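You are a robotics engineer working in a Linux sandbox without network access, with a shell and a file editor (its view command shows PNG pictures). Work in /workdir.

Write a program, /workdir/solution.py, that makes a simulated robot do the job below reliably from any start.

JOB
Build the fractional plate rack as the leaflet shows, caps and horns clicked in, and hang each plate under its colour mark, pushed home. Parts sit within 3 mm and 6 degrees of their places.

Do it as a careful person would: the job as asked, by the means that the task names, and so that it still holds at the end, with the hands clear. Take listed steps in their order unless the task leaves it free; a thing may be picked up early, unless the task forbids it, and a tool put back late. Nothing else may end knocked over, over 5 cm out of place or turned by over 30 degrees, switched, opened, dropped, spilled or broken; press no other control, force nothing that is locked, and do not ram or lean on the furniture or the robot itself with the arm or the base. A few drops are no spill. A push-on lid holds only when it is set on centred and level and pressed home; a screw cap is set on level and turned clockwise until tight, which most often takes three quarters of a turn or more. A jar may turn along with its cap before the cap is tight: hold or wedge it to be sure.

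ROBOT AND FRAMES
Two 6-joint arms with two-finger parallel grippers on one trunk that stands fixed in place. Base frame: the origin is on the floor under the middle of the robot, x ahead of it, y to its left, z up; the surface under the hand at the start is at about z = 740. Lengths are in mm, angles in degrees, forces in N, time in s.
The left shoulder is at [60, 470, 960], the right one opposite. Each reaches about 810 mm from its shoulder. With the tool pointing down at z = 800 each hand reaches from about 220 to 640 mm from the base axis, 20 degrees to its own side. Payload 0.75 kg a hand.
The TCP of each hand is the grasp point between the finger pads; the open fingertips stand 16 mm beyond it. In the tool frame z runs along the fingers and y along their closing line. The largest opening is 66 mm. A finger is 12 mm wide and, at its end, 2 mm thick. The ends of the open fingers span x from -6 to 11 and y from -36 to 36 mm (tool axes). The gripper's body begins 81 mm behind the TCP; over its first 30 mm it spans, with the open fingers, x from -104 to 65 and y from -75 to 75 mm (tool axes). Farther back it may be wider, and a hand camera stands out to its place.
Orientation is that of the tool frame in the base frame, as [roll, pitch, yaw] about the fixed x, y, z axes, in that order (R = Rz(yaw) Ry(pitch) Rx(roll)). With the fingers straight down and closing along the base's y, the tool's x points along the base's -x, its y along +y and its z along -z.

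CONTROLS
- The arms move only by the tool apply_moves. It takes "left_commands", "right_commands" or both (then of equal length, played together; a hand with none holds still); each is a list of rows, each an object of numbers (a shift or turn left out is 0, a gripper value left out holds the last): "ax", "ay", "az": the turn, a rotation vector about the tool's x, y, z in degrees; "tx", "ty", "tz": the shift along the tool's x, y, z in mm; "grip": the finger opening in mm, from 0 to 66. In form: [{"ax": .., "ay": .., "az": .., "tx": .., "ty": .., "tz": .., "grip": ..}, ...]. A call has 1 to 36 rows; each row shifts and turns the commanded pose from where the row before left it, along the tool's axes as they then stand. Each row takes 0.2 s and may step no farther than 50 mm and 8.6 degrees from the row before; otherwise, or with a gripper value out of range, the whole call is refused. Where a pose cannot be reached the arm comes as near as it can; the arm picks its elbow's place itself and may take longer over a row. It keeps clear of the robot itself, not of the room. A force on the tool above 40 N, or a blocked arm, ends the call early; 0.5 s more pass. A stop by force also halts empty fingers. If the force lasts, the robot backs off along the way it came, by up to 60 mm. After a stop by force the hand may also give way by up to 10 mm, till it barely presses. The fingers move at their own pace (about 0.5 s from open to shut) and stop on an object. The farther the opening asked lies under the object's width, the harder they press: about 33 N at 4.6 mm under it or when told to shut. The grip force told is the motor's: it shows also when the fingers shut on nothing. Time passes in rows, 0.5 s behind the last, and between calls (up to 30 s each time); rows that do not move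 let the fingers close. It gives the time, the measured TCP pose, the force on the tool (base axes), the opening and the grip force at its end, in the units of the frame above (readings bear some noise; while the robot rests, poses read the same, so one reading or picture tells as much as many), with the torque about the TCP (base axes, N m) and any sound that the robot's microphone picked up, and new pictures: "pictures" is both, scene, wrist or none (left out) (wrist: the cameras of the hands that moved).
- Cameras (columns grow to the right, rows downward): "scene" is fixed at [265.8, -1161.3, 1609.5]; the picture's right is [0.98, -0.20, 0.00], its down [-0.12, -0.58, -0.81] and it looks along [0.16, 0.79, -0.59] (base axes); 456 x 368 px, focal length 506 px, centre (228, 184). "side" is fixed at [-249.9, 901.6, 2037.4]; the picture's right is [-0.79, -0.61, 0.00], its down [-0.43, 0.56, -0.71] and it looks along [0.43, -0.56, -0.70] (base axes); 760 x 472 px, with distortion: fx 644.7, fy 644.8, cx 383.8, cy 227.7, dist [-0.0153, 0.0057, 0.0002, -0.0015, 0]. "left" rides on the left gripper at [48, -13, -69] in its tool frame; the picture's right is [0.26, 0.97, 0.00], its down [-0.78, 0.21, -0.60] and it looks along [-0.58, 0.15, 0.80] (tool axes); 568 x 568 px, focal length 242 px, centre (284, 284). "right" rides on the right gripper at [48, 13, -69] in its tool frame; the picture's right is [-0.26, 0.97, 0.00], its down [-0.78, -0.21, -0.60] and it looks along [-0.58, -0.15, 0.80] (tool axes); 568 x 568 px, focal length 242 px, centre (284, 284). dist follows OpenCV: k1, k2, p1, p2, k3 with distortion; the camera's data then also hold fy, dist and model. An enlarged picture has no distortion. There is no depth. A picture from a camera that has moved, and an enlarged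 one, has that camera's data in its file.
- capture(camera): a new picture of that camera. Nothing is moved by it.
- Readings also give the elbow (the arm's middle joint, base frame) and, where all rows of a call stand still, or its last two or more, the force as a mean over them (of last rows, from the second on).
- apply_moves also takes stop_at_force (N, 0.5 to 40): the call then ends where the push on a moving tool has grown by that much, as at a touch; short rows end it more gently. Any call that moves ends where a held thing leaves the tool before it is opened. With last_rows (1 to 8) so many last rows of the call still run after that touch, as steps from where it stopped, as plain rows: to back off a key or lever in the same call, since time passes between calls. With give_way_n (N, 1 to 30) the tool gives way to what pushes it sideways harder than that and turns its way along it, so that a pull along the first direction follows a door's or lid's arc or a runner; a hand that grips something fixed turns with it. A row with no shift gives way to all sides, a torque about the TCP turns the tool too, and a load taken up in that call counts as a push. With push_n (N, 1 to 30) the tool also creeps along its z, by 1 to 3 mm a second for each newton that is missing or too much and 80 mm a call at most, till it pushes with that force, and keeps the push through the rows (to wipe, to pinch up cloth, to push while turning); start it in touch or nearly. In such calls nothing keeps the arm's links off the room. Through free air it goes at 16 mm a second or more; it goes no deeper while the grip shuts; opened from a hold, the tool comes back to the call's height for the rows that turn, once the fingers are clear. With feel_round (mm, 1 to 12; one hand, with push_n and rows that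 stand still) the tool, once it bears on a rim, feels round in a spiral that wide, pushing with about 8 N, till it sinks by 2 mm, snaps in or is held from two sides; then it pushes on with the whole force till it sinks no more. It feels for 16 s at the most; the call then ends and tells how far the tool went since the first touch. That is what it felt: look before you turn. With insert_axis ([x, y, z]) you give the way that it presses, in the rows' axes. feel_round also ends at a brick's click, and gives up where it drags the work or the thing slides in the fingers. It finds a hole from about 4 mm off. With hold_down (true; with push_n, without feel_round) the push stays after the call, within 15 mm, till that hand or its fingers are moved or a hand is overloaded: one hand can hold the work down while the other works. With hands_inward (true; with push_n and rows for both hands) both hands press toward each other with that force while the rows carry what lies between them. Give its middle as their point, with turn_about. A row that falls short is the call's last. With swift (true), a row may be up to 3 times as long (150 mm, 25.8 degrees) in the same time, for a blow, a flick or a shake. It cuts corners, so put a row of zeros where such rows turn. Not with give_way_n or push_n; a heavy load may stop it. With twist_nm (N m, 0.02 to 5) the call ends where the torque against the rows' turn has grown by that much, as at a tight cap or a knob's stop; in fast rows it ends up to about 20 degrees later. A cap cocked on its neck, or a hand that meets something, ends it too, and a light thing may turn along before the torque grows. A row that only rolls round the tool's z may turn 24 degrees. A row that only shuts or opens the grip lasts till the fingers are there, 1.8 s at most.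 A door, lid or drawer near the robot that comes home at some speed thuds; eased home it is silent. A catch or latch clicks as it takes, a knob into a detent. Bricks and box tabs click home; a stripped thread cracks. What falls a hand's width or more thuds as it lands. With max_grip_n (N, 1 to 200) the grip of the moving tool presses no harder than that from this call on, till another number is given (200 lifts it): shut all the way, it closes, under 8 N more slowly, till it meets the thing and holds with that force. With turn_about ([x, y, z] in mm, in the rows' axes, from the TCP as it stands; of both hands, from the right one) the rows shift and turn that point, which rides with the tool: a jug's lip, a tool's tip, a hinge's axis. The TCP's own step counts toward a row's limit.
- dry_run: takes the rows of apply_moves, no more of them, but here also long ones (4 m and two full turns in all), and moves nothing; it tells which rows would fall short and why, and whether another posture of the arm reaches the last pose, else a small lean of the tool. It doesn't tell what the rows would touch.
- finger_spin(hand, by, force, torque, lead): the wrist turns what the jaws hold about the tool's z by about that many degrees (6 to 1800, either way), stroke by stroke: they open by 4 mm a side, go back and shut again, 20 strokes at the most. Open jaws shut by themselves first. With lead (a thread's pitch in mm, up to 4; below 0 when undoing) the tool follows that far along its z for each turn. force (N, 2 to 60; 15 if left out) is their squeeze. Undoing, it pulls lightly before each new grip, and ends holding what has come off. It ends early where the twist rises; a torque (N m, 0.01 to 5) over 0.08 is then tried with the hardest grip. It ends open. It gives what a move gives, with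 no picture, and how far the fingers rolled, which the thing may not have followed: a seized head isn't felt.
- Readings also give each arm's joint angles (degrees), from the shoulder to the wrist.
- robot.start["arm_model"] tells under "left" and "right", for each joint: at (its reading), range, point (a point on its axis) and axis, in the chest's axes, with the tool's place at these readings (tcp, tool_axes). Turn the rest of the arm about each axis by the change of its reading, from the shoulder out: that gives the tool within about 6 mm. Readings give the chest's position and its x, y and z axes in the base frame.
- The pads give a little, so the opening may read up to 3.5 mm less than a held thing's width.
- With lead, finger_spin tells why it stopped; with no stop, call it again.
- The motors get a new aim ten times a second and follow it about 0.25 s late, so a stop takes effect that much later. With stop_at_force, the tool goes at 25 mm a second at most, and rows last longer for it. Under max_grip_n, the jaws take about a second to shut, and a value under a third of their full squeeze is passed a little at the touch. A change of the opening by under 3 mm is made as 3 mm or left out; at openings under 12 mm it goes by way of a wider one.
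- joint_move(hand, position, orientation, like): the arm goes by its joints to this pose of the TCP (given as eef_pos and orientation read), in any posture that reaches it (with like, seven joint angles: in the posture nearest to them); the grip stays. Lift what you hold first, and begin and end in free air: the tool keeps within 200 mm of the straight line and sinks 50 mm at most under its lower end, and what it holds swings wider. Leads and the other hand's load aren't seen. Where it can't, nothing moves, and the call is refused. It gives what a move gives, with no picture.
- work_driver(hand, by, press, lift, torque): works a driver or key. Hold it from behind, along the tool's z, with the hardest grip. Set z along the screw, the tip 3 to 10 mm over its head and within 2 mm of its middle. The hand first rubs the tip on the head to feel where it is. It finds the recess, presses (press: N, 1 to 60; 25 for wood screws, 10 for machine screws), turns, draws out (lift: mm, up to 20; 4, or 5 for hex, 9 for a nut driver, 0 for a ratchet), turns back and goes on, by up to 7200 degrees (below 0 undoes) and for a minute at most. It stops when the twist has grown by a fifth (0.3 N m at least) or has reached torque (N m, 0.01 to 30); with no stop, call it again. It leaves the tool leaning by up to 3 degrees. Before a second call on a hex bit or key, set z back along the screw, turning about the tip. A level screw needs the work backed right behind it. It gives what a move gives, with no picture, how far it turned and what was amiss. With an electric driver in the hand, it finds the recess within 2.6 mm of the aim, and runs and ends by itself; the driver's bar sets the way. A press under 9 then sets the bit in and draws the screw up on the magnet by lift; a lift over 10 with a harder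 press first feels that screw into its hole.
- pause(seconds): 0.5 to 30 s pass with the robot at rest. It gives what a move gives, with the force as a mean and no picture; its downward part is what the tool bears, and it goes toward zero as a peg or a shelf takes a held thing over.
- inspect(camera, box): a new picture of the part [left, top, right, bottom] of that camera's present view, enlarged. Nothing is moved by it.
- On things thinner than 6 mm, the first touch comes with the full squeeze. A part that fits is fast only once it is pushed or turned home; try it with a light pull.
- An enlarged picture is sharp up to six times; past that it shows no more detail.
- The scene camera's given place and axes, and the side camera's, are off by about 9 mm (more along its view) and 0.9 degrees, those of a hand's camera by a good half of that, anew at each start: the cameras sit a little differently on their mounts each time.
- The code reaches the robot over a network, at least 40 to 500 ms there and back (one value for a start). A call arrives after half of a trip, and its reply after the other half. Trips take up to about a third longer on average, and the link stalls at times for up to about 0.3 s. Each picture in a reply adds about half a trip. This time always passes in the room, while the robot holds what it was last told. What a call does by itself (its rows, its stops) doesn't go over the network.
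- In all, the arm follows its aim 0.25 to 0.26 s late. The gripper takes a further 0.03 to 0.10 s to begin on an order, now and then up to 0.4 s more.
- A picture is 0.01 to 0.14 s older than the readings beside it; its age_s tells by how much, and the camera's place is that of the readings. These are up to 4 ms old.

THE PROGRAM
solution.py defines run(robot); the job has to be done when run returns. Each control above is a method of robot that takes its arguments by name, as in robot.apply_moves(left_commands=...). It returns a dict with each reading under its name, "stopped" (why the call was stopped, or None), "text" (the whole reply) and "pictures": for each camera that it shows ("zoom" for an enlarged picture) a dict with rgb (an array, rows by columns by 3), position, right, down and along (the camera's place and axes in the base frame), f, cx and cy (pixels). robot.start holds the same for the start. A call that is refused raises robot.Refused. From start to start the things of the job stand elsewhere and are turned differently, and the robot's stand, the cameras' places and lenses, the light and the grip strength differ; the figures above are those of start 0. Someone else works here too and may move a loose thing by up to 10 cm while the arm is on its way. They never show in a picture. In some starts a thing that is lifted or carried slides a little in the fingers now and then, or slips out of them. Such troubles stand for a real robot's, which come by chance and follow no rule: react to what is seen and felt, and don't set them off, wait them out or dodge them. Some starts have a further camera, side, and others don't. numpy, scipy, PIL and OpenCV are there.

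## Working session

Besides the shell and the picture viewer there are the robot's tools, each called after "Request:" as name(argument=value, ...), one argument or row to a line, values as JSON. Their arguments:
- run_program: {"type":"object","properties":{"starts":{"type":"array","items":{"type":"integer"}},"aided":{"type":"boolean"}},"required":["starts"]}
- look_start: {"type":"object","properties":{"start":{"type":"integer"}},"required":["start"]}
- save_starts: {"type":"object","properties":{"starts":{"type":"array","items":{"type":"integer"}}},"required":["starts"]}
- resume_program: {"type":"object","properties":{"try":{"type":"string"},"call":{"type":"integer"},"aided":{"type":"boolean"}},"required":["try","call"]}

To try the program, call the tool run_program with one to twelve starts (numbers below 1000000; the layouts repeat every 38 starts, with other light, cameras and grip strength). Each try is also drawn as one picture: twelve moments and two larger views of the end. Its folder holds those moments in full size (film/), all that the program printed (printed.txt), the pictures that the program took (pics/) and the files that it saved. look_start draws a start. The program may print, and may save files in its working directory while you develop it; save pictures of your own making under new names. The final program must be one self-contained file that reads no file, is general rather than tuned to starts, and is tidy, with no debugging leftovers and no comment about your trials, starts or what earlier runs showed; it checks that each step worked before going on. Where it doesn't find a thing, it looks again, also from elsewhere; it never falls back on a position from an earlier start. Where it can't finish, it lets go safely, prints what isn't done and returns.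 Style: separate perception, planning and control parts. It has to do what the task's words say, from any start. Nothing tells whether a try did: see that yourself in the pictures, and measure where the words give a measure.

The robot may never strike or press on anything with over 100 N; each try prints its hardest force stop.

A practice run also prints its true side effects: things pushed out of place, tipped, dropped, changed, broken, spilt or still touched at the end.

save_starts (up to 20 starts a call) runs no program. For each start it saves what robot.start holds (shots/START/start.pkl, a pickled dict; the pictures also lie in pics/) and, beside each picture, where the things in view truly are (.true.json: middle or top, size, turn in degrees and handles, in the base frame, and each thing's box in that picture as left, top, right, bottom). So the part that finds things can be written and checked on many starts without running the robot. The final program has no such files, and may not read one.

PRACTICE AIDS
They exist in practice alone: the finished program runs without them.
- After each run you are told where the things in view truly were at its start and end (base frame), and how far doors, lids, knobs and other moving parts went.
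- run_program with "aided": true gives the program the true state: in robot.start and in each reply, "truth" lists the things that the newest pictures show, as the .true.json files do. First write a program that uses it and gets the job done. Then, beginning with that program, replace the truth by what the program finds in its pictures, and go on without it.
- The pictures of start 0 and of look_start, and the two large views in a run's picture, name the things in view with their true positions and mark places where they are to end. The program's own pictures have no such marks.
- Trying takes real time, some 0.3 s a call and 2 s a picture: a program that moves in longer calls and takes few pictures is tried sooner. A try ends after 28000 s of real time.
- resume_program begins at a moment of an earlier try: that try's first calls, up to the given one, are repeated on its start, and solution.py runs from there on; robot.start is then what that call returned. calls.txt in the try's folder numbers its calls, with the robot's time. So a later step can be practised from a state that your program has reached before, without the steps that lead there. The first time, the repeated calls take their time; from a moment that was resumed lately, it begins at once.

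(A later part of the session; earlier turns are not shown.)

```bash
cd /workdir && cat parts/40_arm.py parts/50_control.py
```

```text
# ======================================================================================
# The arms' model: kinematics, the errors of the readings, and the joints' play
# ======================================================================================

SHOULDERS = {'left': np.array([60.0, 470.0, 960.0]), 'right': np.array([60.0, -470.0, 960.0])}
UPPER_ARM, FOREARM, WRIST_TO_TCP, ELBOW_OFFSET = 305.94, 300.0, 200.0, np.arctan2(60, 300)
FLANGE = rot([0, -np.pi / 2, 0]) @ np.diag([-1.0, 1.0, -1.0])


def elbow_of(side, q):
    return SHOULDERS[side] + UPPER_ARM * rot(EZ * q[0]) @ rot(EY * (q[1] + ELBOW_OFFSET)) @ EZ


def forward(side, q):
    """The tool's pose for six joint angles."""
    forearm = rot(EZ * q[0]) @ rot(EY * (q[1] + q[2] - np.pi / 2))
    axes = forearm @ rot(EX * q[3]) @ rot(EY * q[4]) @ rot(EX * q[5]) @ FLANGE
    return pose(elbow_of(side, q) + FOREARM * forearm[:, 0] + WRIST_TO_TCP * axes[:, 2], axes)


def backward(side, tool):
    """The joint angles for a pose of the tool, with the elbow up; None if it is out of reach."""
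    wrist = tool[:3, 3] - WRIST_TO_TCP * tool[:3, 2] - SHOULDERS[side]
    cosine = (wrist @ wrist - UPPER_ARM ** 2 - FOREARM ** 2) / (2 * UPPER_ARM * FOREARM)
    if abs(cosine) > 1:
        return None
    waist, bend = np.arctan2(wrist[1], wrist[0]), np.arccos(cosine)
    rise = (np.arctan2(np.hypot(*wrist[:2]), wrist[2])
            - np.arctan2(FOREARM * np.sin(bend), UPPER_ARM + FOREARM * cosine))
    hand = (rot(EZ * waist) @ rot(EY * (rise + bend - np.pi / 2))).T @ tool[:3, :3] @ FLANGE.T
    return np.array([waist, rise - ELBOW_OFFSET, bend + ELBOW_OFFSET, np.arctan2(hand[1, 0], -hand[2, 0]),
                     np.arccos(np.clip(hand[0, 0], -1, 1)), np.arctan2(hand[0, 1], hand[0, 2])])


def sampled(corners, step=3 * DEG):
    return np.vstack([np.linspace(a, b, int(abs(b - a).max() / step) + 2) for a, b in zip(corners, corners[1:])])


class Calibration:
    """Where the tool truly is for given joint readings, as learnt from what its camera sees."""

    JOINTS, STAND, TOOL, PASSING = (slice(k, k + 6) for k in (0, 6, 12, 18))
    PASSING_SIGMA = sigmas(0.6, 0.15)

    def __init__(self, side):
        self.side = side
        self.errors = Belief(np.zeros(24), np.r_[np.array([1.2, 1.2, 1.2, 3, 3, 3]) * DEG, sigmas(7, 0.6),
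                                                 sigmas(1.5, 0.3), self.PASSING_SIGMA])

    def _frames(self, errors):
        return (motion(errors[self.STAND], SHOULDERS[self.side]),
                motion(errors[self.TOOL] + errors[self.PASSING], np.zeros(3)))

    def tool(self, q, errors=None):
        errors = self.errors.mean if errors is None else errors
        stand, tip = self._frames(errors)
        return stand @ forward(self.side, q + errors[self.JOINTS]) @ tip

    def joints(self, tool):
        stand, tip = self._frames(self.errors.mean)
        q = backward(self.side, inverse(stand) @ tool @ inverse(tip))
        return None if q is None else q - self.errors.mean[self.JOINTS]

    def _slopes(self, q, eye):
        return pose_slopes(lambda errors: self.tool(q, errors) @ eye, self.errors.mean)

    def doubt(self, q, eye):
        """The covariance of the camera's pose."""
        slopes = self._slopes(q, eye)
        return slopes @ self.errors.covariance @ slopes.T

    def learn(self, q, eye, camera, covariance):
        """Takes in the camera's pose and covariance from a fit that had `doubt` as its prior."""
        slopes, before = self._slopes(q, eye), self.doubt(q, eye)
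        gain = self.errors.covariance @ slopes.T @ np.linalg.inv(before)
        for _ in range(3):
            self.errors.mean = self.errors.mean + gain @ difference(camera, self.tool(q) @ eye)
        self.errors.covariance = self.errors.covariance - gain @ (before - covariance) @ gain.T

    def distrust(self):
        self.errors.covariance[self.PASSING, self.PASSING] += np.diag(sigmas(2.5, 0.7) ** 2)

    def travelled(self, turn):
        self.errors.fade(self.PASSING, np.exp(-turn / (25 * DEG)), self.PASSING_SIGMA)


class Drive:
    """Turns wanted joint angles and forces into rows.

    A joint comes to rest at its command plus its sag, less its play in the direction of its last
    move, less what it yields to a load.  Sag, play and any drift of the commanded pose are learnt
    from the readings.  A load is a point in the tool's frame and the force that the tool exerts there.
    """

    SAG, PLAY, AIM = (slice(k, k + 6) for k in (0, 6, 12))
    SAG_SIGMA, JITTER, LEAST_MOVE = np.full(6, 0.35 * DEG), 0.06 * DEG, 0.15 * DEG
    TREMOR, DRIFT = spread(0.55, 0.15), spread(0.3, 0.03)
    STIFFNESS = 1000 * np.array([75.0, 220.0, 250.0, 70.0, 115.0, 60.0])
    LONGEST_ROW, WIDEST_ROW = 48.0, 8.3 * DEG

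    def __init__(self, side, q):
        self.side, self.lead, self.weight = side, np.zeros(6), None
        self.state = Belief(np.r_[np.zeros(6), np.array([0.37, 0.76, 0.5, 0.22, 0.22, 0.37]) * DEG, np.zeros(6)],
                            np.r_[self.SAG_SIGMA, np.array([4, 10, 6, 3, 3, 4]) * 0.01 * DEG, np.zeros(6)])
        self.restart(q, 4.0)

    def _yielded(self, q, load):
        if load is None:
            return np.zeros(6)
        point, force = load
        wrench = np.r_[force, np.cross(forward(self.side, q)[:3, :3] @ point, force)]
        return wrench @ pose_slopes(partial(forward, self.side), q) / self.STIFFNESS

    def _play(self, q):
        """The shoulder's play grows with the reach, and the tool's tremor shakes some of each joint's away."""
        to_joints = np.linalg.inv(pose_slopes(partial(forward, self.side), q))
        reach = UPPER_ARM * np.sin(q[1] + ELBOW_OFFSET) + FOREARM * np.sin(q[1] + q[2])
        play = self.state.mean[self.PLAY] * [1, 0.3 + reach / 640, 1, 1, 1, 1]
        return np.maximum(play - 0.5 * np.sqrt(np.diag(to_joints @ self.TREMOR @ to_joints.T)), 0.02 * DEG)

    def _toward(self, q):
        """The rows that take the commanded pose to where it brings the joints to some angles."""
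        command = q + self.lead * self._play(q) - self.state.mean[self.SAG] + self._yielded(q, self.weight)
        start, way, rows = self.aim, difference(forward(self.side, command), self.aim), []
        count = int(max(np.linalg.norm(way[:3]) / self.LONGEST_ROW, np.linalg.norm(way[3:]) / self.WIDEST_ROW)) + 1
        for k in range(1, count + 1):
            aim = moved(start, way * k / count)
            step, self.aim = inverse(self.aim) @ aim, aim
            rows.append(dict(zip(('tx', 'ty', 'tz', 'ax', 'ay', 'az'), np.r_[step[:3, 3], rotvec(step) / DEG].tolist())))
        return rows

    def moving(self, path):
        """The rows that take the joints along a path that begins where they are."""
        rows = []
        for before, q in zip(path, path[1:]):
            self.lead = np.clip(self.lead + 2 * (q - before) / self.LEAST_MOVE, -1, 1)
            self.state.fade(self.SAG, np.exp(-abs(q - before)[1:5].sum() / (120 * DEG)), self.SAG_SIGMA)
            rows += self._toward(q)
        return rows

    def pressing(self, q, point, force):
        """The fewest rows that have the tool, held up where it is, exert a force."""
        before, after, rows = self.pressed, self._yielded(q, (point, force)), []
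        way = difference(forward(self.side, q + after), forward(self.side, q + before))
        for yielded in np.linspace(before, after, int(np.linalg.norm(way[:3]) / 40) + 2)[1:]:
            self.lead = np.clip(yielded / self.LEAST_MOVE, -1, 1)
            rows += self._toward(q + yielded)
        self.pressed = after
        return rows

    def learn(self, q):
        """Takes in where the joints came to rest with nothing in their way."""
        commanded = backward(self.side, self.aim)
        if commanded is None:
            return
        play, to_joints = self._play(q), np.linalg.inv(pose_slopes(partial(forward, self.side), commanded))
        gap = commanded + self.state.mean[self.SAG] - self._yielded(q, self.weight) - q
        driven = abs(self.lead) == 1
        self.lead = np.where(driven, self.lead, np.clip(gap / play, -1, 1))
        astray = np.linalg.norm(forward(self.side, q + gap - self.lead * play)[:3, 3] - forward(self.side, q)[:3, 3])
        self.state.covariance[self.AIM, self.AIM] += self.DRIFT + (astray > 20) * spread(astray, astray / 10)
        self.state.observe(np.c_[np.eye(6), -np.diag(self.lead), to_joints], self.lead * play - gap,
                           to_joints @ self.TREMOR @ to_joints.T + np.diag(np.where(driven, 1, 5) * self.JITTER) ** 2)
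        self.aim = moved(self.aim, self.state.mean[self.AIM])
        self.state.mean[self.AIM] = 0

    def restart(self, q, doubt):
        """Takes the commanded pose to be the measured one, within some millimetres."""
        self.aim, self.pressed = forward(self.side, q), np.zeros(6)
        self.state.fade(self.AIM, 0.0, sigmas(doubt, doubt / 10))

    def bear(self, weight):
        self.weight = weight
        self.state.covariance[self.SAG, self.SAG] += np.diag((self.SAG_SIGMA / 2) ** 2)


# ======================================================================================
# Control: moving one arm and its fingers
# ======================================================================================

class Trouble(Exception):
    """A step has not gone as planned."""


class Missing(Trouble):
    """A part is not where it was thought to be."""


class Link:
    """The robot's controls, and the clicks that its replies have told of."""

    def __init__(self, robot):
        self.robot, self.start, self.heard = robot, robot.start, Counter()

    def call(self, control, **arguments):
        try:
            reply = getattr(self.robot, control)(**arguments)
        except self.robot.Refused as refusal:
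            raise Trouble(f'a call was refused: {refusal}') from refusal
        self.heard.update(re.findall('snap|pop', ' '.join(re.findall('heard: .*', reply['text']))))
        return reply


class Arm:
    """One arm.  Poses given to it and by it are true poses of the tool in the base frame."""

    ROW_SHIFT, ROW_TURN, MOST_ROWS = 38.0, 7 * DEG, 36
    RUN_UP, MOST_LAG, MOST_GIVE, LASTING, WAIST_TORQUE = 7.0, 19.0, 7.0, 8.0, 9400.0

    def __init__(self, link, side):
        self.link, self.side = link, side
        self._read(link.start)
        self.mount = inverse(forward(side, self.q)) @ given_camera(link.start['pictures'][side])
        self.eye = self.mount
        self.calibration, self.drive = Calibration(side), Drive(side, self.q)
        self.held = self.hold = self.grasp = self.twin = None
        self.mishaps = []

    def _read(self, reply):
        axes = Rotation.from_euler('xyz', reply[f'{self.side}_orientation'], degrees=True).as_matrix()
        self.q = backward(self.side, pose(reply[f'{self.side}_eef_pos'], axes))
        self.opening, self.force = reply[f'{self.side}_grip_width'], np.array(reply[f'{self.side}_wrist_force'])
        self.reply = reply

    def _call(self, rows, **options):
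        """Plays rows; false if the call was stopped, which makes both arms' commands the measured poses."""
        before, reply = self.q, self.link.call('apply_moves', **{f'{self.side}_commands': rows}, **options)
        for arm in (self, self.twin):
            arm._read(reply)
            if reply['stopped']:
                arm.drive.restart(arm.q, 3.0)
        self.calibration.travelled(abs(self.q - before).sum())
        for arm in (self, self.twin):
            arm._mind_load()
        return not reply['stopped']

    def _mind_load(self):
        part = self.held
        if part:
            part.pose = self.tool @ self.hold
            if self.opening < self.grasp.width / 2 or f'({self.side} hand): the held thing left' in self.reply['text']:
                self.forget()
                self.line(backed(self.tool, 30))
                raise Missing(f'the {part.kind} has slipped from the fingers')

    @property
    def tool(self):
        return self.calibration.tool(self.q)

    @property
    def hand(self):
        return Body('hand', hand_solids(max(self.opening, 0.0)), self.tool)

    def recalibrate(self, camera, covariance):
        self.calibration.learn(self.q, self.eye, camera, covariance)
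        if self.held:
            self.held.pose = self.tool @ self.hold

    def _straight(self, start, goal):
        """The joint path along a straight line."""
        way = difference(goal, start)
        count = int(np.linalg.norm(way[:3]) / 10 + np.linalg.norm(way[3:]) / (4 * DEG)) + 1
        path = [self.calibration.joints(moved(start, way * k / count)) for k in range(count + 1)]
        if any(q is None for q in path) or abs(np.diff(path, axis=0)).max() > 40 * DEG:
            raise Trouble(f'the {self.side} arm cannot follow the line')
        return path

    def _timed(self, corners, pace):
        """A joint path cut into rows, eased in and out."""
        dense = sampled(corners)
        tools = [forward(self.side, q) for q in dense]
        steps = np.array([difference(b, a) for a, b in zip(tools, tools[1:])])
        length = np.r_[0, np.cumsum(1e-6 + np.maximum.reduce([
            np.linalg.norm(steps[:, :3], axis=1) / self.ROW_SHIFT, np.linalg.norm(steps[:, 3:], axis=1) / self.ROW_TURN,
            abs(np.diff(dense, axis=0)).max(1) / (1.5 * self.ROW_TURN)]))] / pace
        speed = np.ones(int(length[-1] + 2.5))
        speed[0], speed[-2:] = 0.5, (0.5, 0.2)
        times = np.cumsum(speed) * length[-1] / speed.sum()
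        return np.array([np.interp(times, length, angles) for angles in dense.T]).T

    def _play(self, path, grip=None, **options):
        """Takes the joints along a path that is cut into rows; false if that was stopped.

        The fingers close as it begins, or open as it ends.
        """
        rows = self.drive.moving(np.vstack([self.q, path]))
        if grip is not None:
            rows[0 if grip < self.opening else max(len(rows) - 3, 0)]['grip'] = grip
        return all(self._call(rows[first:first + self.MOST_ROWS], **options)
                   for first in range(0, len(rows), self.MOST_ROWS))

    def follow(self, *legs, pace=1.0, touching=False, **options):
        """Goes along joint paths, and back the same way if it is stopped or held up.

        `touching` says that the hand or its load may end on something.
        """
        start, path = self.q, np.vstack([self._timed(leg, pace) for leg in legs])
        arrived = self._play(path, **options)
        if arrived and not touching:
            arrived = np.linalg.norm(difference(self.tool, self.calibration.tool(path[-1]))[:3]) < self.MOST_LAG
        if not arrived:
            self.mishaps += [] if touching else [self.tool]
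            passed = path[:np.linalg.norm(path - self.q, axis=1).argmin()]
            self._play(self._timed([self.q, *passed[::-1], start], pace))
        if not touching and 'out of reach' not in self.reply['text']:
            self.drive.learn(self.q)
        if not arrived:
            raise Trouble(f'the {self.side} arm has met something')

    def line(self, *goals, pace=0.5, **options):
        legs = [self._straight(start, goal) for start, goal in zip([self.tool, *goals], goals)]
        self.follow(*legs, pace=pace, **options)

    def miss(self, goal, direction, points=(TIP,)):
        """The farthest that any of some points of the tool's frame lies from its goal, mainly across a direction."""
        gaps = apply(goal, points) - apply(self.tool, points)
        return np.linalg.norm(gaps - 0.6 * np.outer(gaps @ direction, direction), axis=1).max()

    def settle(self, goal, direction, tolerance, points=(TIP,), tries=4):
        """Comes up to a pose in free air along a direction, so that the joints' play is taken up for going on."""
        for _ in range(tries):
            behind = (goal[:3, 3] - self.tool[:3, 3]) @ direction
            self.line(*([shifted(goal, -self.RUN_UP * direction)] if behind < self.RUN_UP else []), goal)
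            if self.miss(goal, direction, points) < tolerance:
                break

    def grip(self, opening):
        self._call([{'grip': opening}])

    def exert(self, point, *forces):
        """Has the tool, held up where it is, exert some forces in turn at one of its points; the last one stays."""
        if np.any(forces) or self.drive.pressed.any():
            self._call([row for force in forces for row in self.drive.pressing(self.q, point, force)])

    def _bearable(self, point, force):
        """A force at a point, with as much added sideways as keeps its torque within what the waist can give."""
        lever = point - SHOULDERS[self.side]
        torque = np.cross(lever, force)[2]
        return force - EY * (torque - np.clip(torque, -self.WAIST_TORQUE, self.WAIST_TORQUE)) / lever[0]

    def push(self, point, direction, forces, steady=None, downward=0.0):
        """Presses on a point with one force after the other, till something snaps or gives way.

        Each is eased within its call, since the robot gives up a command that stays far from its joints.
        `steady` is called to take up the other hand's part in this again after a stop.
        """
        start, point, snaps = self.tool, apply(inverse(self.tool), point), self.link.heard['snap']
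        for force in forces:
            if steady and self.reply['stopped']:
                steady()
            full = self._bearable(apply(start, point), force * direction - downward * EZ)
            self.exert(point, full, full, full, min(force, self.LASTING) * direction - downward * EZ)
            given = np.linalg.norm(apply(self.tool, point) - apply(start, point))
            if self.link.heard['snap'] > snaps or given > self.MOST_GIVE:
                break
        self.exert(point, np.zeros(3))

    def take(self, part, grasp):
        self.held, self.hold, self.grasp = part, inverse(self.tool) @ part.pose, grasp
        self.drive.bear((apply(self.hold, part.solids[0].centre), WEIGHTS[part.kind] * EZ))

    def forget(self):
        self.held = None
        self.drive.bear(None)

    def release(self, opening):
        self.forget()
        self.grip(opening)
```

```bash
cd /workdir && cat parts/60_planning.py
```

```text
# ======================================================================================
# Planning: grasps, presses, lookouts and routes that are within reach and touch nothing else
# ======================================================================================

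APPROACH_PLAY, RELEASE_PLAY, STANDOFF = 18.0, 8.0, 40.0
ROUND = ('horn', *RINGS)

Grasp = namedtuple('Grasp', 'tool width depth cost passing')
Place = namedtuple('Place', 'pose way_in play sides seat', defaults=[RELEASE_PLAY, tuple(SHOULDERS), True])
Transfer = namedtuple('Transfer', 'cost arm grasp tools')
NO_TRANSFER = Transfer(np.inf, None, None, None)


def place_of(part):
    return Place(part.pose, -part.way_out, APPROACH_PLAY, seat=False)


def pointing(tip, along, across):
    """The tool's pose with its fingertips at a point, given its z and roughly its y."""
    along = unit(along)
    across = unit(across - (across @ along) * along)
    axes = np.c_[np.cross(across, along), across, along]
    return pose(tip - axes @ TIP, axes)


def leaning(*turns):
    """Straight down, turned by some degrees about each of some axes in turn."""
    along = -EZ
    for axis, degrees in turns:
        along = rot(axis * degrees * DEG) @ along
    return along


def panel_grasps():
    for y, lean, skew, s in product((-30, -15, 0, 15, 30), range(-50, 51, 10), (0, -5, -10), SIDES):
        tool = pointing([0, y, PANEL_HEIGHT - 20], leaning((EY, skew), (EX, lean)), s * EX)
        yield Grasp(tool, 12, 30, (skew / 8) ** 2, 0)


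def cap_grasps():
    """Only a pinch on its legs and from above can seat a cap; the others serve to turn it over."""
    leans = [*product(range(-50, 51, 10), (-10, 0, 10)), *product((-160, -135, -110, -80, 80, 110, 135, 160), [0])]
    for (across, width), (lean, skew), s in product(((EX, 30.2), (EY, 21)), leans, SIDES):
        along = leaning((np.cross(across, EZ), skew), (across, lean))
        seats = width > 30 and abs(lean) <= 50
        yield Grasp(pointing(-4 * EZ if seats else 2 * along - 2 * EZ, along, s * across), width, 12 if seats else 20,
                    (lean / 40) ** 2 + (skew / 8) ** 2 if seats else np.inf, (skew / 8) ** 2 + (width < 30))


def horn_grasps():
    """A horn is pushed in best from behind its nose, and passed on best from near its peg."""
    for x, lean, s in product((-12, -4, 4, 14), (-90, -60, -30, *range(0, 71, 10)), SIDES):
        along = leaning((EY, -lean))
        yield Grasp(pointing(x * EX + 4 * along, along, s * EY), 2 * HORN_RADIUS, 32,
                    ((70 - lean) / 30) ** 2 + abs(x + 8) / 50 if lean >= 0 else np.inf, (14 - x) / 5 + max(lean, 0) / 40)


def ring_grasps(radius, bore, thickness, *_):
    """A ring is hung by a pinch on its faces; one that lies flat is picked up by its wall."""
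    deepest = bore + 2.5 + 0.2 * (radius - bore)
    for lean in (-40, -20, 0, 20, 40):
        tool = pointing((deepest + TIP_HALF * abs(np.sin(lean * DEG))) * EZ, leaning((EX, lean)), EX)
        cost = (lean / (2.5 * (radius - bore))) ** 2
        yield Grasp(tool, thickness, radius - deepest + 4, cost, cost)
    for skew, s in product((-10, 0, 10), SIDES):
        tool = pointing([thickness / 2 - 1.2, 0, (radius + bore) / 2], rot(skew * DEG * EY) @ EX, s * EZ)
        yield Grasp(tool, radius - bore, thickness + 4, np.inf, 3 + abs(skew) / 5)


def touches(spots, direction, straightness):
    """The (cost, pose) of the tool in which its shut fingertips press in a direction on some (cost, point) spots."""
    tools = []
    for lean, roll, spin in product(range(0, 81, 10), range(-60, 61, 15), range(0, 360, 45)):
        along = leaning((EY, -lean), (EX, roll))
        off_line = np.arccos(np.clip(along @ direction, -1, 1)) / DEG
        if off_line < 62:
            shape = pointing(np.zeros(3), along, rot(along * spin * DEG) @ np.cross(along, EX + 1e-3 * EZ))
            corners = apply(shape, np.r_[FINGER[:4], FINGER[:4] * np.array([1, -1, 1])])
            shape = shifted(shape, -np.average(corners, axis=0, weights=np.exp(2 * corners @ direction)))
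            tools += [(cost + (off_line / straightness) ** 2, shifted(shape, point)) for cost, point in spots]
    return tools


def touches_along_horn(face):
    """The (cost, pose) of the tool in which its shut fingertips, just above a horn, press on a ring's face."""
    return [((roll / 25) ** 2 + ((lean - 40) / 15) ** 2, face @ pose(rotation=rot(roll * DEG * EX))
             @ pointing([-1, 0, HORN_RADIUS + 4.5], leaning((EY, -lean)), s * EX))
            for roll in range(-45, 46, 15) for lean in (30, 35, 40, 45) for s in SIDES]


def turns_of(kind):
    """The turns that leave a part looking the same."""
    flips = [np.eye(3)] if kind in ('panel', 'horn') else [np.eye(3), rot(np.pi * EZ)]
    spins = range(0, 360, 10) if kind in ROUND else [0]
    return [pose(rotation=flip @ rot(spin * DEG * EX)) for flip in flips for spin in spins]


GRASPS = {'panel': list(panel_grasps()), 'cap': list(cap_grasps()), 'horn': list(horn_grasps()),
          **{kind: list(ring_grasps(*ring)) for kind, ring in RINGS.items()}}
TURNS = {kind: turns_of(kind) for kind in SOLIDS}
SKINS = {kind: np.vstack([solid.skin(10) for solid in solids]) for kind, solids in SOLIDS.items()}
FINGER_SKIN = np.vstack([finger_solids(FINGER, 0, False)[1].skin(5), finger_solids(CARRIAGE, 0, False)[1].skin(10)])
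BODY_SKIN = np.vstack([solid.skin(12) for solid in HAND_BODY])
CAMERA_SKIN = block([-11, -11, -22], [11, 11, 1], GRIPPER_GREY).skin(8)


def most_alike(kind, goal, near):
    """Of the poses that look like the goal, the one that is turned least from another."""
    goal = max((goal @ turn for turn in TURNS[kind]), key=lambda alike: np.trace(alike[:3, :3].T @ near[:3, :3]))
    return goal @ pose(rotation=rot(EX * rotvec(inverse(goal) @ near)[0])) if kind in ROUND else goal


def slide(kind, grasp, hold):
    """The motion, in the tool's frame, from where a grasp means a part to lie to where it does lie."""
    return hold @ inverse(most_alike(kind, inverse(grasp.tool), hold))


def pinched(kind, grasp, hold):
    """A part's pose in the tool's frame, shifted to where the shut fingers must have it."""
    slid = slide(kind, grasp, hold)
    return shifted(hold, ((TIP - apply(slid, TIP)) @ slid[:3, 1]) * slid[:3, 1])


def has_slid(kind, hold, before):
    """Whether a part lies in the hand far from where it lay before."""
    way = difference(hold, most_alike(kind, before, hold))
    return np.linalg.norm(way[:3]) > 8 or np.linalg.norm(way[3:]) > 12 * DEG


def approach(grasp, tool):
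    return [backed(tool, back) for back in (0, grasp.depth, grasp.depth + STANDOFF)]


def pivoting(kind, where, tool):
    """The cost of the torque with which a part's weight turns it between the fingertips."""
    lever = apply(where, SOLIDS[kind][0].centre) - apply(tool, TIP)
    return (np.cross(lever, WEIGHTS[kind] * EZ) @ tool[:3, 1] / 70) ** 2


def hand_cloud(arm, opening, load=None):
    """Points on the hand, and on a load given as (kind, hold), with the room that each should have."""
    finger = FINGER_SKIN + EY * opening / 2
    points = np.vstack([finger, finger * [1, -1, 1], BODY_SKIN, apply(arm.mount, CAMERA_SKIN)])
    margins = np.clip(2.5 + 0.1 * (TIP[2] - points[:, 2]), 0, 8)
    if load:
        skin = apply(load[1], SKINS[load[0]])
        points, margins = np.r_[points, skin], np.r_[margins, np.full(len(skin), 4.0)]
    return points, margins


class Obstacles:
    """Some bodies, and the table or another floor."""

    def __init__(self, bodies, floor=TABLE_Z):
        self.floor = floor
        self.solids = [(inverse(body.pose), solid) for body in bodies for solid in body.solids]
        corners = [apply(body.pose, solid.corners) for body in bodies for solid in body.solids]
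        self.low, self.high = np.array([c.min(0) for c in corners]), np.array([c.max(0) for c in corners])

    def room(self, tool, cloud, scale=1.0):
        """The least share of its margin that any point of a cloud keeps; 1 if all keep all of it."""
        points, margins = apply(tool, cloud[0]), scale * cloud[1]
        share = min(((points[:, 2] - self.floor) / margins).min(), 1.0)
        low, high = points - margins[:, None], points + margins[:, None]
        for k in np.nonzero(((self.low < high.max(0)) & (self.high > low.min(0))).all(1))[0]:
            near = ((self.low[k] < high) & (self.high[k] > low)).all(1)
            if near.any():
                frame, solid = self.solids[k]
                share = min(share, (-solid.depth(apply(frame, points[near])) / margins[near]).min())
        return share

    def crowding(self, tools, cloud, scale=1.0):
        """The cost of the tightest of some poses of a cloud."""
        share = 1.0
        for tool in tools:
            share = min(share, self.room(tool, cloud, scale))
            if share < 0.3:
                return np.inf
        return 12 * (1 - share) ** 2


def strain(arm, *tools):
    """The cost of the worst of some poses of the tool; infinite beyond reach or near a joint's limit.

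    Poses like those in which the arm has had a mishap cost more.
    """
    worst = 0.0
    for tool in tools:
        q = arm.calibration.joints(tool) if tool[2, 2] < 0.2 else None
        if q is None:
            return np.inf
        wrist = tool[:3, 3] - WRIST_TO_TCP * tool[:3, 2]
        if np.hypot(*(wrist - SHOULDERS[arm.side])[:2]) < 170 or (wrist[0] < 210 and wrist[2] < 1190 - 1.4 * wrist[0]):
            return np.inf
        waist, shoulder, elbow, roll, pitch, spin = q / DEG
        if not (abs(waist) < 100 and -90 < shoulder < 67 and 26 < elbow < 155 and abs(roll) < 140
                and 14 < pitch < 110 and abs(spin) < 160):
            return np.inf
        mishaps = sum(np.exp(-np.sum((difference(tool, other) / sigmas(50, 20)) ** 2)) for other in arm.mishaps)
        worst = max(worst, (max(65 - elbow, 0) / 20) ** 2 + (max(35 - pitch, 0) / 12) ** 2
                    + (roll / 90) ** 2 + (spin / 130) ** 4 + 4 * mishaps)
    return worst


def arm_spheres(arm, q, bare):
    """Spheres that hold an arm, and unless it is taken `bare`, its fingers and its load."""
    tool, elbow = arm.calibration.tool(q), elbow_of(arm.side, q)
    wrist = tool[:3, 3] - WRIST_TO_TCP * tool[:3, 2]
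    spheres = [(*point, 45) for point in (*np.linspace(SHOULDERS[arm.side], elbow, 5), *np.linspace(elbow, wrist, 6))]
    spheres += [(*apply(tool, point), radius) for point, radius in (
        ((0, 0, -145), 50), ((-75, 0, -108), 40), ((50, 0, -80), 30), ((0, 0, -55), 38),
        *(((0, y, -92), 35) for y in (-45, 0, 45)))]
    if not bare:
        spheres += [(*apply(tool, point), 40) for point in ((0, 0, -5), (0, -35, -55), (0, 35, -55))]
        if arm.held:
            spheres += [(*point, 15) for point in apply(tool @ arm.hold, SKINS[arm.held.kind][::8])]
    return np.array(spheres)


def arms_gap(arm, postures, other, q, bare=False):
    """The least distance between one arm in any of some postures and the other arm."""
    mine, theirs = np.vstack([arm_spheres(arm, posture, bare) for posture in postures]), arm_spheres(other, q, bare)
    return (np.linalg.norm(mine[:, None, :3] - theirs[:, :3], axis=2) - mine[:, 3:] - theirs[:, 3]).min()


def closeness(arm, tools, other, q):
    """The cost of how near an arm comes, in some poses of its tool, to another that works at the same spot."""
    gap = arms_gap(arm, [arm.calibration.joints(tool) for tool in tools], other, q, bare=True)
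    return np.inf if gap < 20 else (max(60 - gap, 0) / 25) ** 2


def cheapest(options, extra_cost, limit=np.inf):
    """The (cost, option) that is cheapest once a further cost, dearer to work out, is added."""
    best = (np.inf, None)
    for cost, option in sorted(options, key=lambda pair: pair[0]):
        if cost >= min(best[0], limit):
            break
        best = min(best, (cost + extra_cost(option), option), key=lambda pair: pair[0])
    return best


class Planner:
    ARMS_GAP = 35.0

    def __init__(self, scene, arms):
        self.scene, self.arms = scene, arms

    def transfer(self, part, places, holds=None):
        """The best of some (arm, grasp) holds for a part at each of some Places, with the tool's poses there."""
        rest = self.scene.obstacles(part)
        others, around = Obstacles(rest), [Obstacles(rest + [part.at(place.pose)]) for place in places]

        def options(arm, grasp, place):
            for turn in TURNS[part.kind]:
                tool = place.pose @ turn @ grasp.tool
                cost = strain(arm, tool, shifted(tool, -place.way_in), backed(tool, grasp.depth + STANDOFF))
                outward = max(tool[1, 2] * np.sign(SHOULDERS[arm.side][1]), 0)
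                yield cost + pivoting(part.kind, place.pose, tool) + (outward / 0.3) ** 2, tool

        def crowding(arm, grasp, place, obstacles, tool):
            ways_in = [shifted(tool, -share * place.way_in) for share in (0, 0.5, 1)]
            return (obstacles.crowding(approach(grasp, tool), hand_cloud(arm, min(grasp.width + place.play, 66)))
                    + others.crowding(ways_in, hand_cloud(arm, grasp.width)))

        ways = []
        for arm, grasp in holds or product(self.arms.values(), GRASPS[part.kind]):
            cost = grasp.cost if places[-1].seat else grasp.passing
            if cost < np.inf and all(arm.side in place.sides for place in places):
                choices = [list(options(arm, grasp, place)) for place in places]
                ways.append((cost + sum(min(cost for cost, _ in each) for each in choices), cost, arm, grasp, choices))
        best = NO_TRANSFER
        for bound, cost, arm, grasp, choices in sorted(ways, key=lambda way: way[0]):
            if bound >= best.cost:
                break
            tools = []
            for place, each, obstacles in zip(places, choices, around):
                extra, tool = cheapest(each, partial(crowding, arm, grasp, place, obstacles), best.cost - cost)
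                cost, tools = cost + extra, tools + [tool]
                if cost >= best.cost:
                    break
            else:
                best = Transfer(cost, arm, grasp, tools)
        return best

    def picking(self, parts, place):
        """Which of some parts to pick up, and how, so that it can be brought to a Place or else be passed on."""
        def direct(part):
            return self.transfer(part, [place_of(part), place])

        def relayed(part):
            if part.kind in ROUND:
                return self.transfer(part, [place_of(part)])
            return self.stopover(part, place, lambda stop: self.transfer(part, [place_of(part), stop]))[1]

        for way in (direct, relayed):
            plan, part = min(((way(part), part) for part in parts), key=lambda pair: pair[0].cost)
            if plan.arm:
                return part, plan
        raise Trouble(f'the {parts[0].kind} is out of reach')

    def placing(self, arm, place):
        """How an arm can bring its load to a Place, as it lies in the hand or else as it nearly lies there."""
        lying = arm.grasp._replace(tool=inverse(arm.hold))
        plan = self.transfer(arm.held, [place], [(arm, lying)])
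        if plan.arm or has_slid(arm.held.kind, arm.hold, inverse(arm.grasp.tool)):
            return plan
        return self.transfer(arm.held, [place], [(arm, arm.grasp)])

    def _takings(self, giver, taker, place):
        """The (cost, grasp, pose in the giver's frame) in which one hand can take the other's load on to a Place."""
        part, hand = giver.held, Obstacles([giver.hand.at(np.eye(4))], floor=-np.inf)
        for grasp in GRASPS[part.kind]:
            onward = self.transfer(part, [place], [(taker, grasp)]).cost
            shut, wide = (hand_cloud(taker, min(grasp.width + play, 66)) for play in (0, APPROACH_PLAY))
            for tool in (giver.hold @ turn @ grasp.tool for turn in TURNS[part.kind]):
                if onward < np.inf and tool[2, 2] < 0.3:
                    yield (onward + hand.crowding([tool], shut, 2) + hand.crowding(approach(grasp, tool), wide, 2.5),
                           grasp, tool)

    def handover(self, giver, taker, place):
        """The tool's pose in which one arm can offer its load, and how the other takes it from there to a Place."""
        part, toward = giver.held, np.sign(SHOULDERS[taker.side][1])
        takings = sorted(self._takings(giver, taker, place), key=lambda taking: taking[0])[:120]
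        around, options = Obstacles(self.scene.obstacles(part)), []
        for lean, yaw, spin in product((0, 25, 50, 75), (0, 30), range(0, 360, 30)):
            along = leaning((EX, toward * lean), (EZ, -toward * yaw))
            offer = pointing([370, -toward * 20, TABLE_Z + 210], along, rot(along * spin * DEG) @ EX)
            giving = strain(giver, offer, backed(offer, 70)) + pivoting(part.kind, offer @ giver.hold, offer)
            for cost, grasp, tool in takings * int(giving < np.inf):
                tools = approach(grasp, offer @ tool)
                cost += giving + strain(taker, *tools[::2]) + pivoting(part.kind, offer @ giver.hold, tools[0])
                options.append((cost, (offer, grasp, tools)))

        def hindrance(option):
            offer, grasp, tools = option
            return (closeness(taker, tools, giver, giver.calibration.joints(offer))
                    + around.crowding(tools, hand_cloud(taker, 66), 4))

        cost, best = cheapest(options, hindrance)
        if best is None:
            raise Trouble(f'the {part.kind} cannot be passed to the other hand')
        return best[0], Transfer(cost, taker, best[1], best[2][:1])

    def stops(self, part):
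        """The free Places on the table where a part can be put down."""
        around, skin = Obstacles(self.scene.obstacles(part)), SKINS[part.kind]
        for rest, x, y in product(resting_poses(part.kind), (300, 340), (0, -60, 60)):
            where = on_table(x, y, 0) @ rest
            if around.room(shifted(where, 21 * EZ), (skin, np.full(len(skin), 20.0))) == 1:
                yield Place(where, -LIFTS[part.kind] * EZ, seat=False)

    def stopover(self, part, place, bringing):
        """A Place on the table from which a part can be taken anew to another, and the plan that brings it there."""
        best = (np.inf, None, NO_TRANSFER)
        for stop in self.stops(part):
            plan = bringing(stop)
            if plan.cost < best[0]:
                onward = self.transfer(part, [stop._replace(play=APPROACH_PLAY), place]).cost
                best = min(best, (plan.cost + onward, stop, plan), key=lambda option: option[0])
                if onward < 1.5 and best[0] < 8:
                    break
        return best[1:]

    def press(self, body, where, tools, way_in, busy=None):
        """The cost, the arm and the best of some (cost, pose) of the tool to press a body to where it belongs.

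        A `busy` arm stays where it is.
        """
        direction, arms = unit(way_in), [arm for arm in self.arms.values() if arm is not busy]
        obstacles = Obstacles(self.scene.obstacles(body) + ([busy.hand] if busy else []))
        pressed = Obstacles([body.at(where)])
        options = [(cost + strain(arm, tool, shifted(tool, -way_in)), (arm, tool))
                   for (cost, tool), arm in product(tools, arms)]

        def crowding(option):
            arm, tool = option
            tools, cloud = [shifted(tool, -share * way_in) for share in (0.05, 0.5, 1)], hand_cloud(arm, 0)
            cost = closeness(arm, tools, busy, busy.q) if busy else 0
            return cost if cost == np.inf else (cost + obstacles.crowding(tools, cloud)
                                                + pressed.crowding([shifted(tool, -3.5 * direction)], cloud))

        return cheapest(options, crowding)

    def lookout(self, arm, points, busy, postures, distances):
        """The joint angles from which an arm's camera sees some points past the busy arm in its postures."""
        middle, obstacles = points.mean(0), Obstacles(self.scene.obstacles())
        cloud, sideways = hand_cloud(arm, 66), np.sign(SHOULDERS[arm.side][1])
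        gaze = unit(arm.eye[:3, 2] + EZ)
        tools = []
        for far, turn, rise, roll in product(distances, (0, 20, 40, 60), (15, 30, 45), (-90, -45, 0, 45, 90)):
            away = rot(-sideways * turn * DEG * EZ) @ rot(rise * DEG * EY) @ -EX
            upright = pointing(np.zeros(3), -away, np.cross(-away, -EZ))[:3, :3]
            axes = rot(roll * DEG * away) @ upright @ rot(np.cross(gaze, EZ))
            tools.append((0.5, pose(middle + far * away - axes @ arm.eye[:3, 3], axes)))

        def cost(tool):
            away = (tool @ arm.eye)[:3, 3] - middle
            far = np.linalg.norm(away)
            return (strain(arm, tool) + (max(far - distances[0], 0) / 110) ** 2 + (max(distances[0] - far, 0) / 40) ** 2
                    + (np.arccos(-away[0] / far) / (55 * DEG)) ** 4)

        def hindrance(tool):
            q, camera = arm.calibration.joints(tool), tool @ arm.eye
            local = apply(inverse(camera), points)
            if (abs(local[:, :2]) > local[:, 2:]).any() or arms_gap(busy, postures, arm, q) < self.ARMS_GAP + 15:
                return np.inf
            if min(arms_gap(busy, postures[:1], arm, way) for way in sampled([arm.q, q], 15 * DEG)) < self.ARMS_GAP:
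                return np.inf
            hands = [Body('hand', hand_solids(66), tool), busy.hand.at(busy.calibration.tool(postures[-1]))]
            sight = points - camera[:3, 3]
            hidden = cast(hands, camera[:3, 3], unit(sight))[0] < np.linalg.norm(sight, axis=1)
            return 8 * hidden.mean() + (np.inf if obstacles.room(tool, cloud, 4) < 1 else 0)

        tool = cheapest([(move + cost(tool), tool) for move, tool in [(0, arm.tool), *tools]], hindrance)[1]
        return None if tool is None else arm.calibration.joints(tool)

    def route(self, arm, goal, grip=None, busy=None):
        """The corners of a free joint path to a posture: straight there, or by way of a raised arm."""
        obstacles = Obstacles(self.scene.obstacles(arm.held) + ([busy.hand] if busy else []))
        cloud = hand_cloud(arm, min(arm.opening, 66 if grip is None else grip), arm.held and (arm.held.kind, arm.hold))
        ends = np.array([apply(arm.calibration.tool(q), TIP) for q in (arm.q, goal)])

        def room(corners):
            share = min(arms_gap(arm, sampled(corners), busy, busy.q, bare=True) / 25, 1.0) if busy else 1.0
            for tool in map(arm.calibration.tool, sampled(corners)):
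                from_ends = np.linalg.norm(ends - apply(tool, TIP), axis=1)
                if from_ends[0] > 8 or np.linalg.norm(difference(tool, arm.tool)[3:]) > 4 * DEG:
                    share = min(share, obstacles.room(tool, cloud, np.clip(0.3 + from_ends.min() / 20, 0, 3.5)))
                if share < 0:
                    break
            return share

        def lifts(q):
            tool = arm.calibration.tool(q)
            inward = unit((SHOULDERS[arm.side] - tool[:3, 3]) * [1, 1, 0])
            shifts = [height * (EZ + share * inward) for height, share in ((40, 0.4), (90, 0.4), (100, 0), (170, 0.3))]
            shifts += [-120 * tool[:3, 2], 60 * EZ + 130 * inward]
            ways = [(np.linalg.norm(shift), shifted(tool, shift)) for shift in shifts]
            return [(0, q), (200, q - 20 * DEG * np.eye(6)[1])] + [
                (far, arm.calibration.joints(way)) for far, way in ways if strain(arm, way) < np.inf]

        best = (0.0, None)
        for (_, first), (_, last) in sorted(product(lifts(arm.q), lifts(goal)), key=lambda ends: ends[0][0] + ends[1][0]):
            corners = [arm.q, first, last, goal]
            best = max(best, (room(corners), corners), key=lambda pair: pair[0])
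            if best[0] == 1:
                break
        if best[0] < 0.4:
            raise Trouble(f'there is no free way for the {arm.side} arm')
        return best[1]
```

```bash
cd /workdir && cat parts/70_handling.py
```

```text
# ======================================================================================
# Handling: the two arms at work, guided by the cameras
# ======================================================================================

class Worker:
    """Picks parts up, passes them on, lines them up, puts them down and presses them."""

    HOLD_DOWN, NUDGES, LIGHT_TOUCH = 18.0, (6, 8), 18.0
    LOOKOUTS = ((330, 260), (330, 450), (480, 330), (300, 160))

    def __init__(self, robot):
        self.link = Link(robot)
        self.arms = {side: Arm(self.link, side) for side in SHOULDERS}
        self.arms['left'].twin, self.arms['right'].twin = self.arms['right'], self.arms['left']
        self.sight = Sight(self.link, self.arms)
        self.scene = self.planner = None

    def holder(self, part):
        return next((arm for arm in self.arms.values() if arm.held is part), None)

    @staticmethod
    def rest_posture(arm, x=330.0, y=450.0):
        return backward(arm.side, pointing([x, y * np.sign(SHOULDERS[arm.side][1]), 1010], leaning((EY, -10)), EY))

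    def survey(self):
        """Finds the kit, first from one pair of lookouts and then from others."""
        for lookout in self.LOOKOUTS:
            for arm in self.arms.values():
                arm.follow([arm.q, self.rest_posture(arm, *lookout)], grip=66)
                if arm.eye is arm.mount:
                    self.sight.find_eye(arm)
            if self.sight.find_kit():
                self.scene, self.planner = self.sight.scene, Planner(self.sight.scene, self.arms)
                return
        raise Trouble('the kit is nowhere to be seen')

    def stand_back(self, *lookout):
        """Takes both hands, open, to their rest or to a pair of lookouts; the lower one goes first."""
        for arm in sorted(self.arms.values(), key=lambda arm: arm.tool[2, 3]):
            goal = self.rest_posture(arm, *lookout)
            if abs(goal - arm.q).max() > 3 * DEG:
                self.travel(arm, goal, 66)

    def find(self, part, guesses=()):
        """Looks for a part where it may well be and then all over the table, from one lookout after the other."""
        for lookout in (None, *self.LOOKOUTS):
            if lookout:
                self.stand_back(*lookout)
            views = self.sight.overview()
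            if (guesses and self.sight.locate(part, guesses, list(views.values()), spread(4, 5))
                    or self.sight.search(part, views)):
                part.way_out = LIFTS[part.kind] * EZ
                return
        raise Trouble(f'the {part.kind} is nowhere to be seen')

    def travel(self, arm, goal, grip=None, onward=()):
        """Goes to a posture by a free route; an empty other hand makes way for that and for the onward poses."""
        other = arm.twin
        corners = self.planner.route(arm, goal, grip, other if other.held else None)
        postures = [q for q in (*sampled(corners, 8 * DEG), *map(arm.calibration.joints, onward)) if q is not None]
        if not other.held and arms_gap(arm, postures, other, other.q) < Planner.ARMS_GAP:
            other.follow(self.planner.route(other, self.rest_posture(other)))
        arm.follow(corners, grip=grip)

    def travel_to(self, arm, tool, grip=None, onward=()):
        goal = arm.calibration.joints(tool)
        if goal is None:
            raise Trouble(f'the {arm.side} arm cannot reach there')
        self.travel(arm, goal, grip, onward)

    def watch(self, arm, part, where, onward=()):
        """Has the other hand's camera watch a part in some pose; gives that camera's name, or None if it cannot."""
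        other, skin = arm.twin, SKINS[part.kind]
        postures = [q for q in (arm.q, *map(arm.calibration.joints, onward)) if q is not None]
        goal = self.planner.lookout(other, apply(where, skin[::len(skin) // 25]), arm, postures,
                                    (330, 390) if part.kind == 'panel' else (240, 300, 360))
        if goal is None:
            return None
        if abs(goal - other.q).max() > DEG or other.opening < 60:
            other.follow(self.planner.route(other, goal, 66, arm), grip=66)
        return other.side

    def views_of(self, part, arm, watcher):
        """A part as the hand's own camera sees it, and enlarged as the watching one does."""
        return [self.sight.look(arm.side)] + ([self.sight.close_up(watcher, part)] if watcher else [])

    def grasp(self, part, plan):
        """Closes a hand on a part, looking at it afresh from two distances before the fingers go round it."""
        arm, grasp, tool = plan.arm, plan.grasp, plan.tools[0]
        relative, opening, part.firm = inverse(part.pose) @ tool, min(grasp.width + APPROACH_PLAY, 66), False
        self.travel_to(arm, backed(tool, grasp.depth + STANDOFF), opening, [tool])
        for shift, turn, back in ((4, 5, grasp.depth + 2), (1.5, 2, 0)):
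            prior = spread([shift, shift, shift if self.holder(part) else 1],
                           [1, 2, turn / 3 if part.kind == 'panel' else turn])
            if not self.sight.locate(part, [part.pose], [self.sight.look(arm.side)], prior):
                arm.line(backed(tool, grasp.depth + STANDOFF))
                raise Missing(f'the {part.kind} is no longer where it was')
            part.pose = most_alike(part.kind, part.pose, tool @ inverse(relative))
            arm.settle(backed(part.pose @ relative, back), tool[:3, 2], 1.6 if back == 0 else 2.5)
        arm.grip(0)
        if not grasp.width - 3.5 < arm.opening < grasp.width + 2.5:
            arm.mishaps.append(arm.tool)
            arm.grip(opening)
            arm.line(backed(arm.tool, grasp.depth + STANDOFF))
            raise Missing(f'the fingers did not close on the {part.kind}')
        arm.take(part, grasp)

    def pick_up(self, part, plan):
        self.grasp(part, plan)
        plan.arm.line(shifted(plan.arm.tool, part.way_out))

    def measure_load(self, arm, watcher):
        """Finds how the part lies in the hand: about as it lay before, or else swung round the fingertips."""
        part, views = arm.held, self.views_of(arm.held, arm, watcher)
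        part.pose, tip = arm.tool @ pinched(part.kind, arm.grasp, arm.hold), apply(arm.tool, TIP)
        prior = spread([2.5, 0.25, 2.5], [2.5, 5, 2], arm.tool[:3, :3])
        swung = [motion(np.r_[0, 0, 0, turn * DEG * arm.tool[:3, 1]], tip) @ part.pose for turn in range(-75, 76, 25)]
        if not (self.sight.locate(part, [part.pose], views, prior, tip)
                or self.sight.locate(part, swung, views, 7 * prior, tip)):
            raise Trouble(f'the {part.kind} is not to be seen in the hand')
        arm.hold = inverse(arm.tool) @ part.pose

    @staticmethod
    def tool_for(arm, goal):
        """The pose of the tool that puts its load at a goal."""
        return most_alike(arm.held.kind, goal, arm.held.pose) @ inverse(arm.hold)

    def line_up(self, arm, watcher, goal, direction, points, tolerance):
        """Brings some points of the load, by sight and along a direction, to where they lie in a goal pose."""
        planned = arm.hold
        for _ in range(3):
            self.measure_load(arm, watcher)
            if has_slid(arm.held.kind, arm.hold, planned):
                raise Trouble(f'the {arm.held.kind} has slid in the fingers')
            tool, in_hand = self.tool_for(arm, goal), apply(arm.hold, points)
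            if arm.miss(tool, direction, in_hand) < 10:
                break
            arm.line(shifted(tool, -arm.RUN_UP * direction))
        arm.settle(tool, direction, tolerance, in_hand)

    def carry(self, plan, place):
        """Carries the load to where its way in begins; gives the camera that watches there."""
        arm, tool = plan.arm, plan.tools[-1]
        self.travel_to(arm, shifted(tool, -place.way_in), onward=[tool])
        return self.watch(arm, arm.held, shifted(place.pose, -place.way_in / 2), [tool])

    def let_go(self, arm):
        arm.release(min(arm.grasp.width + RELEASE_PLAY, 66))
        arm.line(backed(arm.tool, arm.grasp.depth + STANDOFF))

    def hand_over(self, giver, place):
        """Passes the load to the other hand, so that that one can bring it to a Place."""
        part, taker = giver.held, giver.twin
        offer, plan = self.planner.handover(giver, taker, place)
        taken = inverse(offer @ giver.hold) @ plan.tools[0]
        self.travel_to(giver, offer)
        self.measure_load(giver, None)
        self.grasp(part, plan._replace(tools=[part.pose @ taken]))
        self.let_go(giver)

    def _set_down(self, plan, place):
        arm, part, watcher = plan.arm, plan.arm.held, self.carry(plan, place)
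        self.line_up(arm, watcher, shifted(place.pose, -0.3 * place.way_in), -EZ, np.zeros((1, 3)), 1.5)
        arm.line(self.tool_for(arm, place.pose), pace=0.2, touching=True)
        self.let_go(arm)
        part.pose, part.way_out = most_alike(part.kind, place.pose, part.pose), -place.way_in

    def put_down(self, arm, onward):
        """Sets the load on the table, so that it can be taken anew to a Place."""
        place, plan = self.planner.stopover(arm.held, onward, partial(self.planner.placing, arm))
        if place is None:
            raise Trouble(f'the {arm.held.kind} cannot be brought to its place')
        self._set_down(plan, place)

    def put_back(self, arm, origin):
        """Lets go of the load where it came from, or else on a free spot of the table."""
        for place in (Place(origin, -arm.held.way_out, seat=False), *self.planner.stops(arm.held)):
            plan = self.planner.placing(arm, place)
            if plan.arm:
                return self._set_down(plan, place)
        raise Trouble(f'the {arm.held.kind} cannot be put down')

    def _touch(self, plan, way_in):
        """Brings shut fingertips along their way in to where a plan has them press; gives where they came from."""
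        (arm, tool), direction = plan, unit(way_in)
        start = shifted(tool, -way_in)
        self.travel_to(arm, shifted(start, -15 * direction), 0, [tool])
        self.sight.look(arm.side)
        arm.settle(start, direction, 1.5)
        arm.line(shifted(tool, direction), pace=0.25, touching=True, stop_at_force=self.LIGHT_TOUCH)
        return shifted(start, -15 * direction)

    def press(self, part, seat, tools, way_in):
        """Pushes a part into its seat with shut fingertips, in the best of some poses; gives the arm."""
        plan = self.planner.press(part, seat, tools, way_in)[1]
        if plan is None:
            raise Trouble(f'neither hand can press the {part.kind}')
        arm, start = plan[0], self._touch(plan, way_in)
        arm.push(apply(arm.tool, TIP), unit(way_in), self.NUDGES)
        part.pose = seat
        arm.line(start)
        return arm

    @contextmanager
    def holding_down(self, busy, spots):
        """Has the other hand press down meanwhile, on the best of some spots given for each of some bodies."""
        plan = min((self.planner.press(body, body.pose, touches(each, -EZ, 70), -15 * EZ, busy)
                    for body, each in spots.items()), key=lambda pair: pair[0])[1]
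        if plan is None:
            yield None
            return
        arm, start = plan[0], self._touch(plan, -15 * EZ)
        steady = partial(arm.exert, TIP, -self.HOLD_DOWN * EZ)
        steady()
        try:
            yield steady
        finally:
            arm.exert(TIP, np.zeros(3))
            arm.line(start)
```

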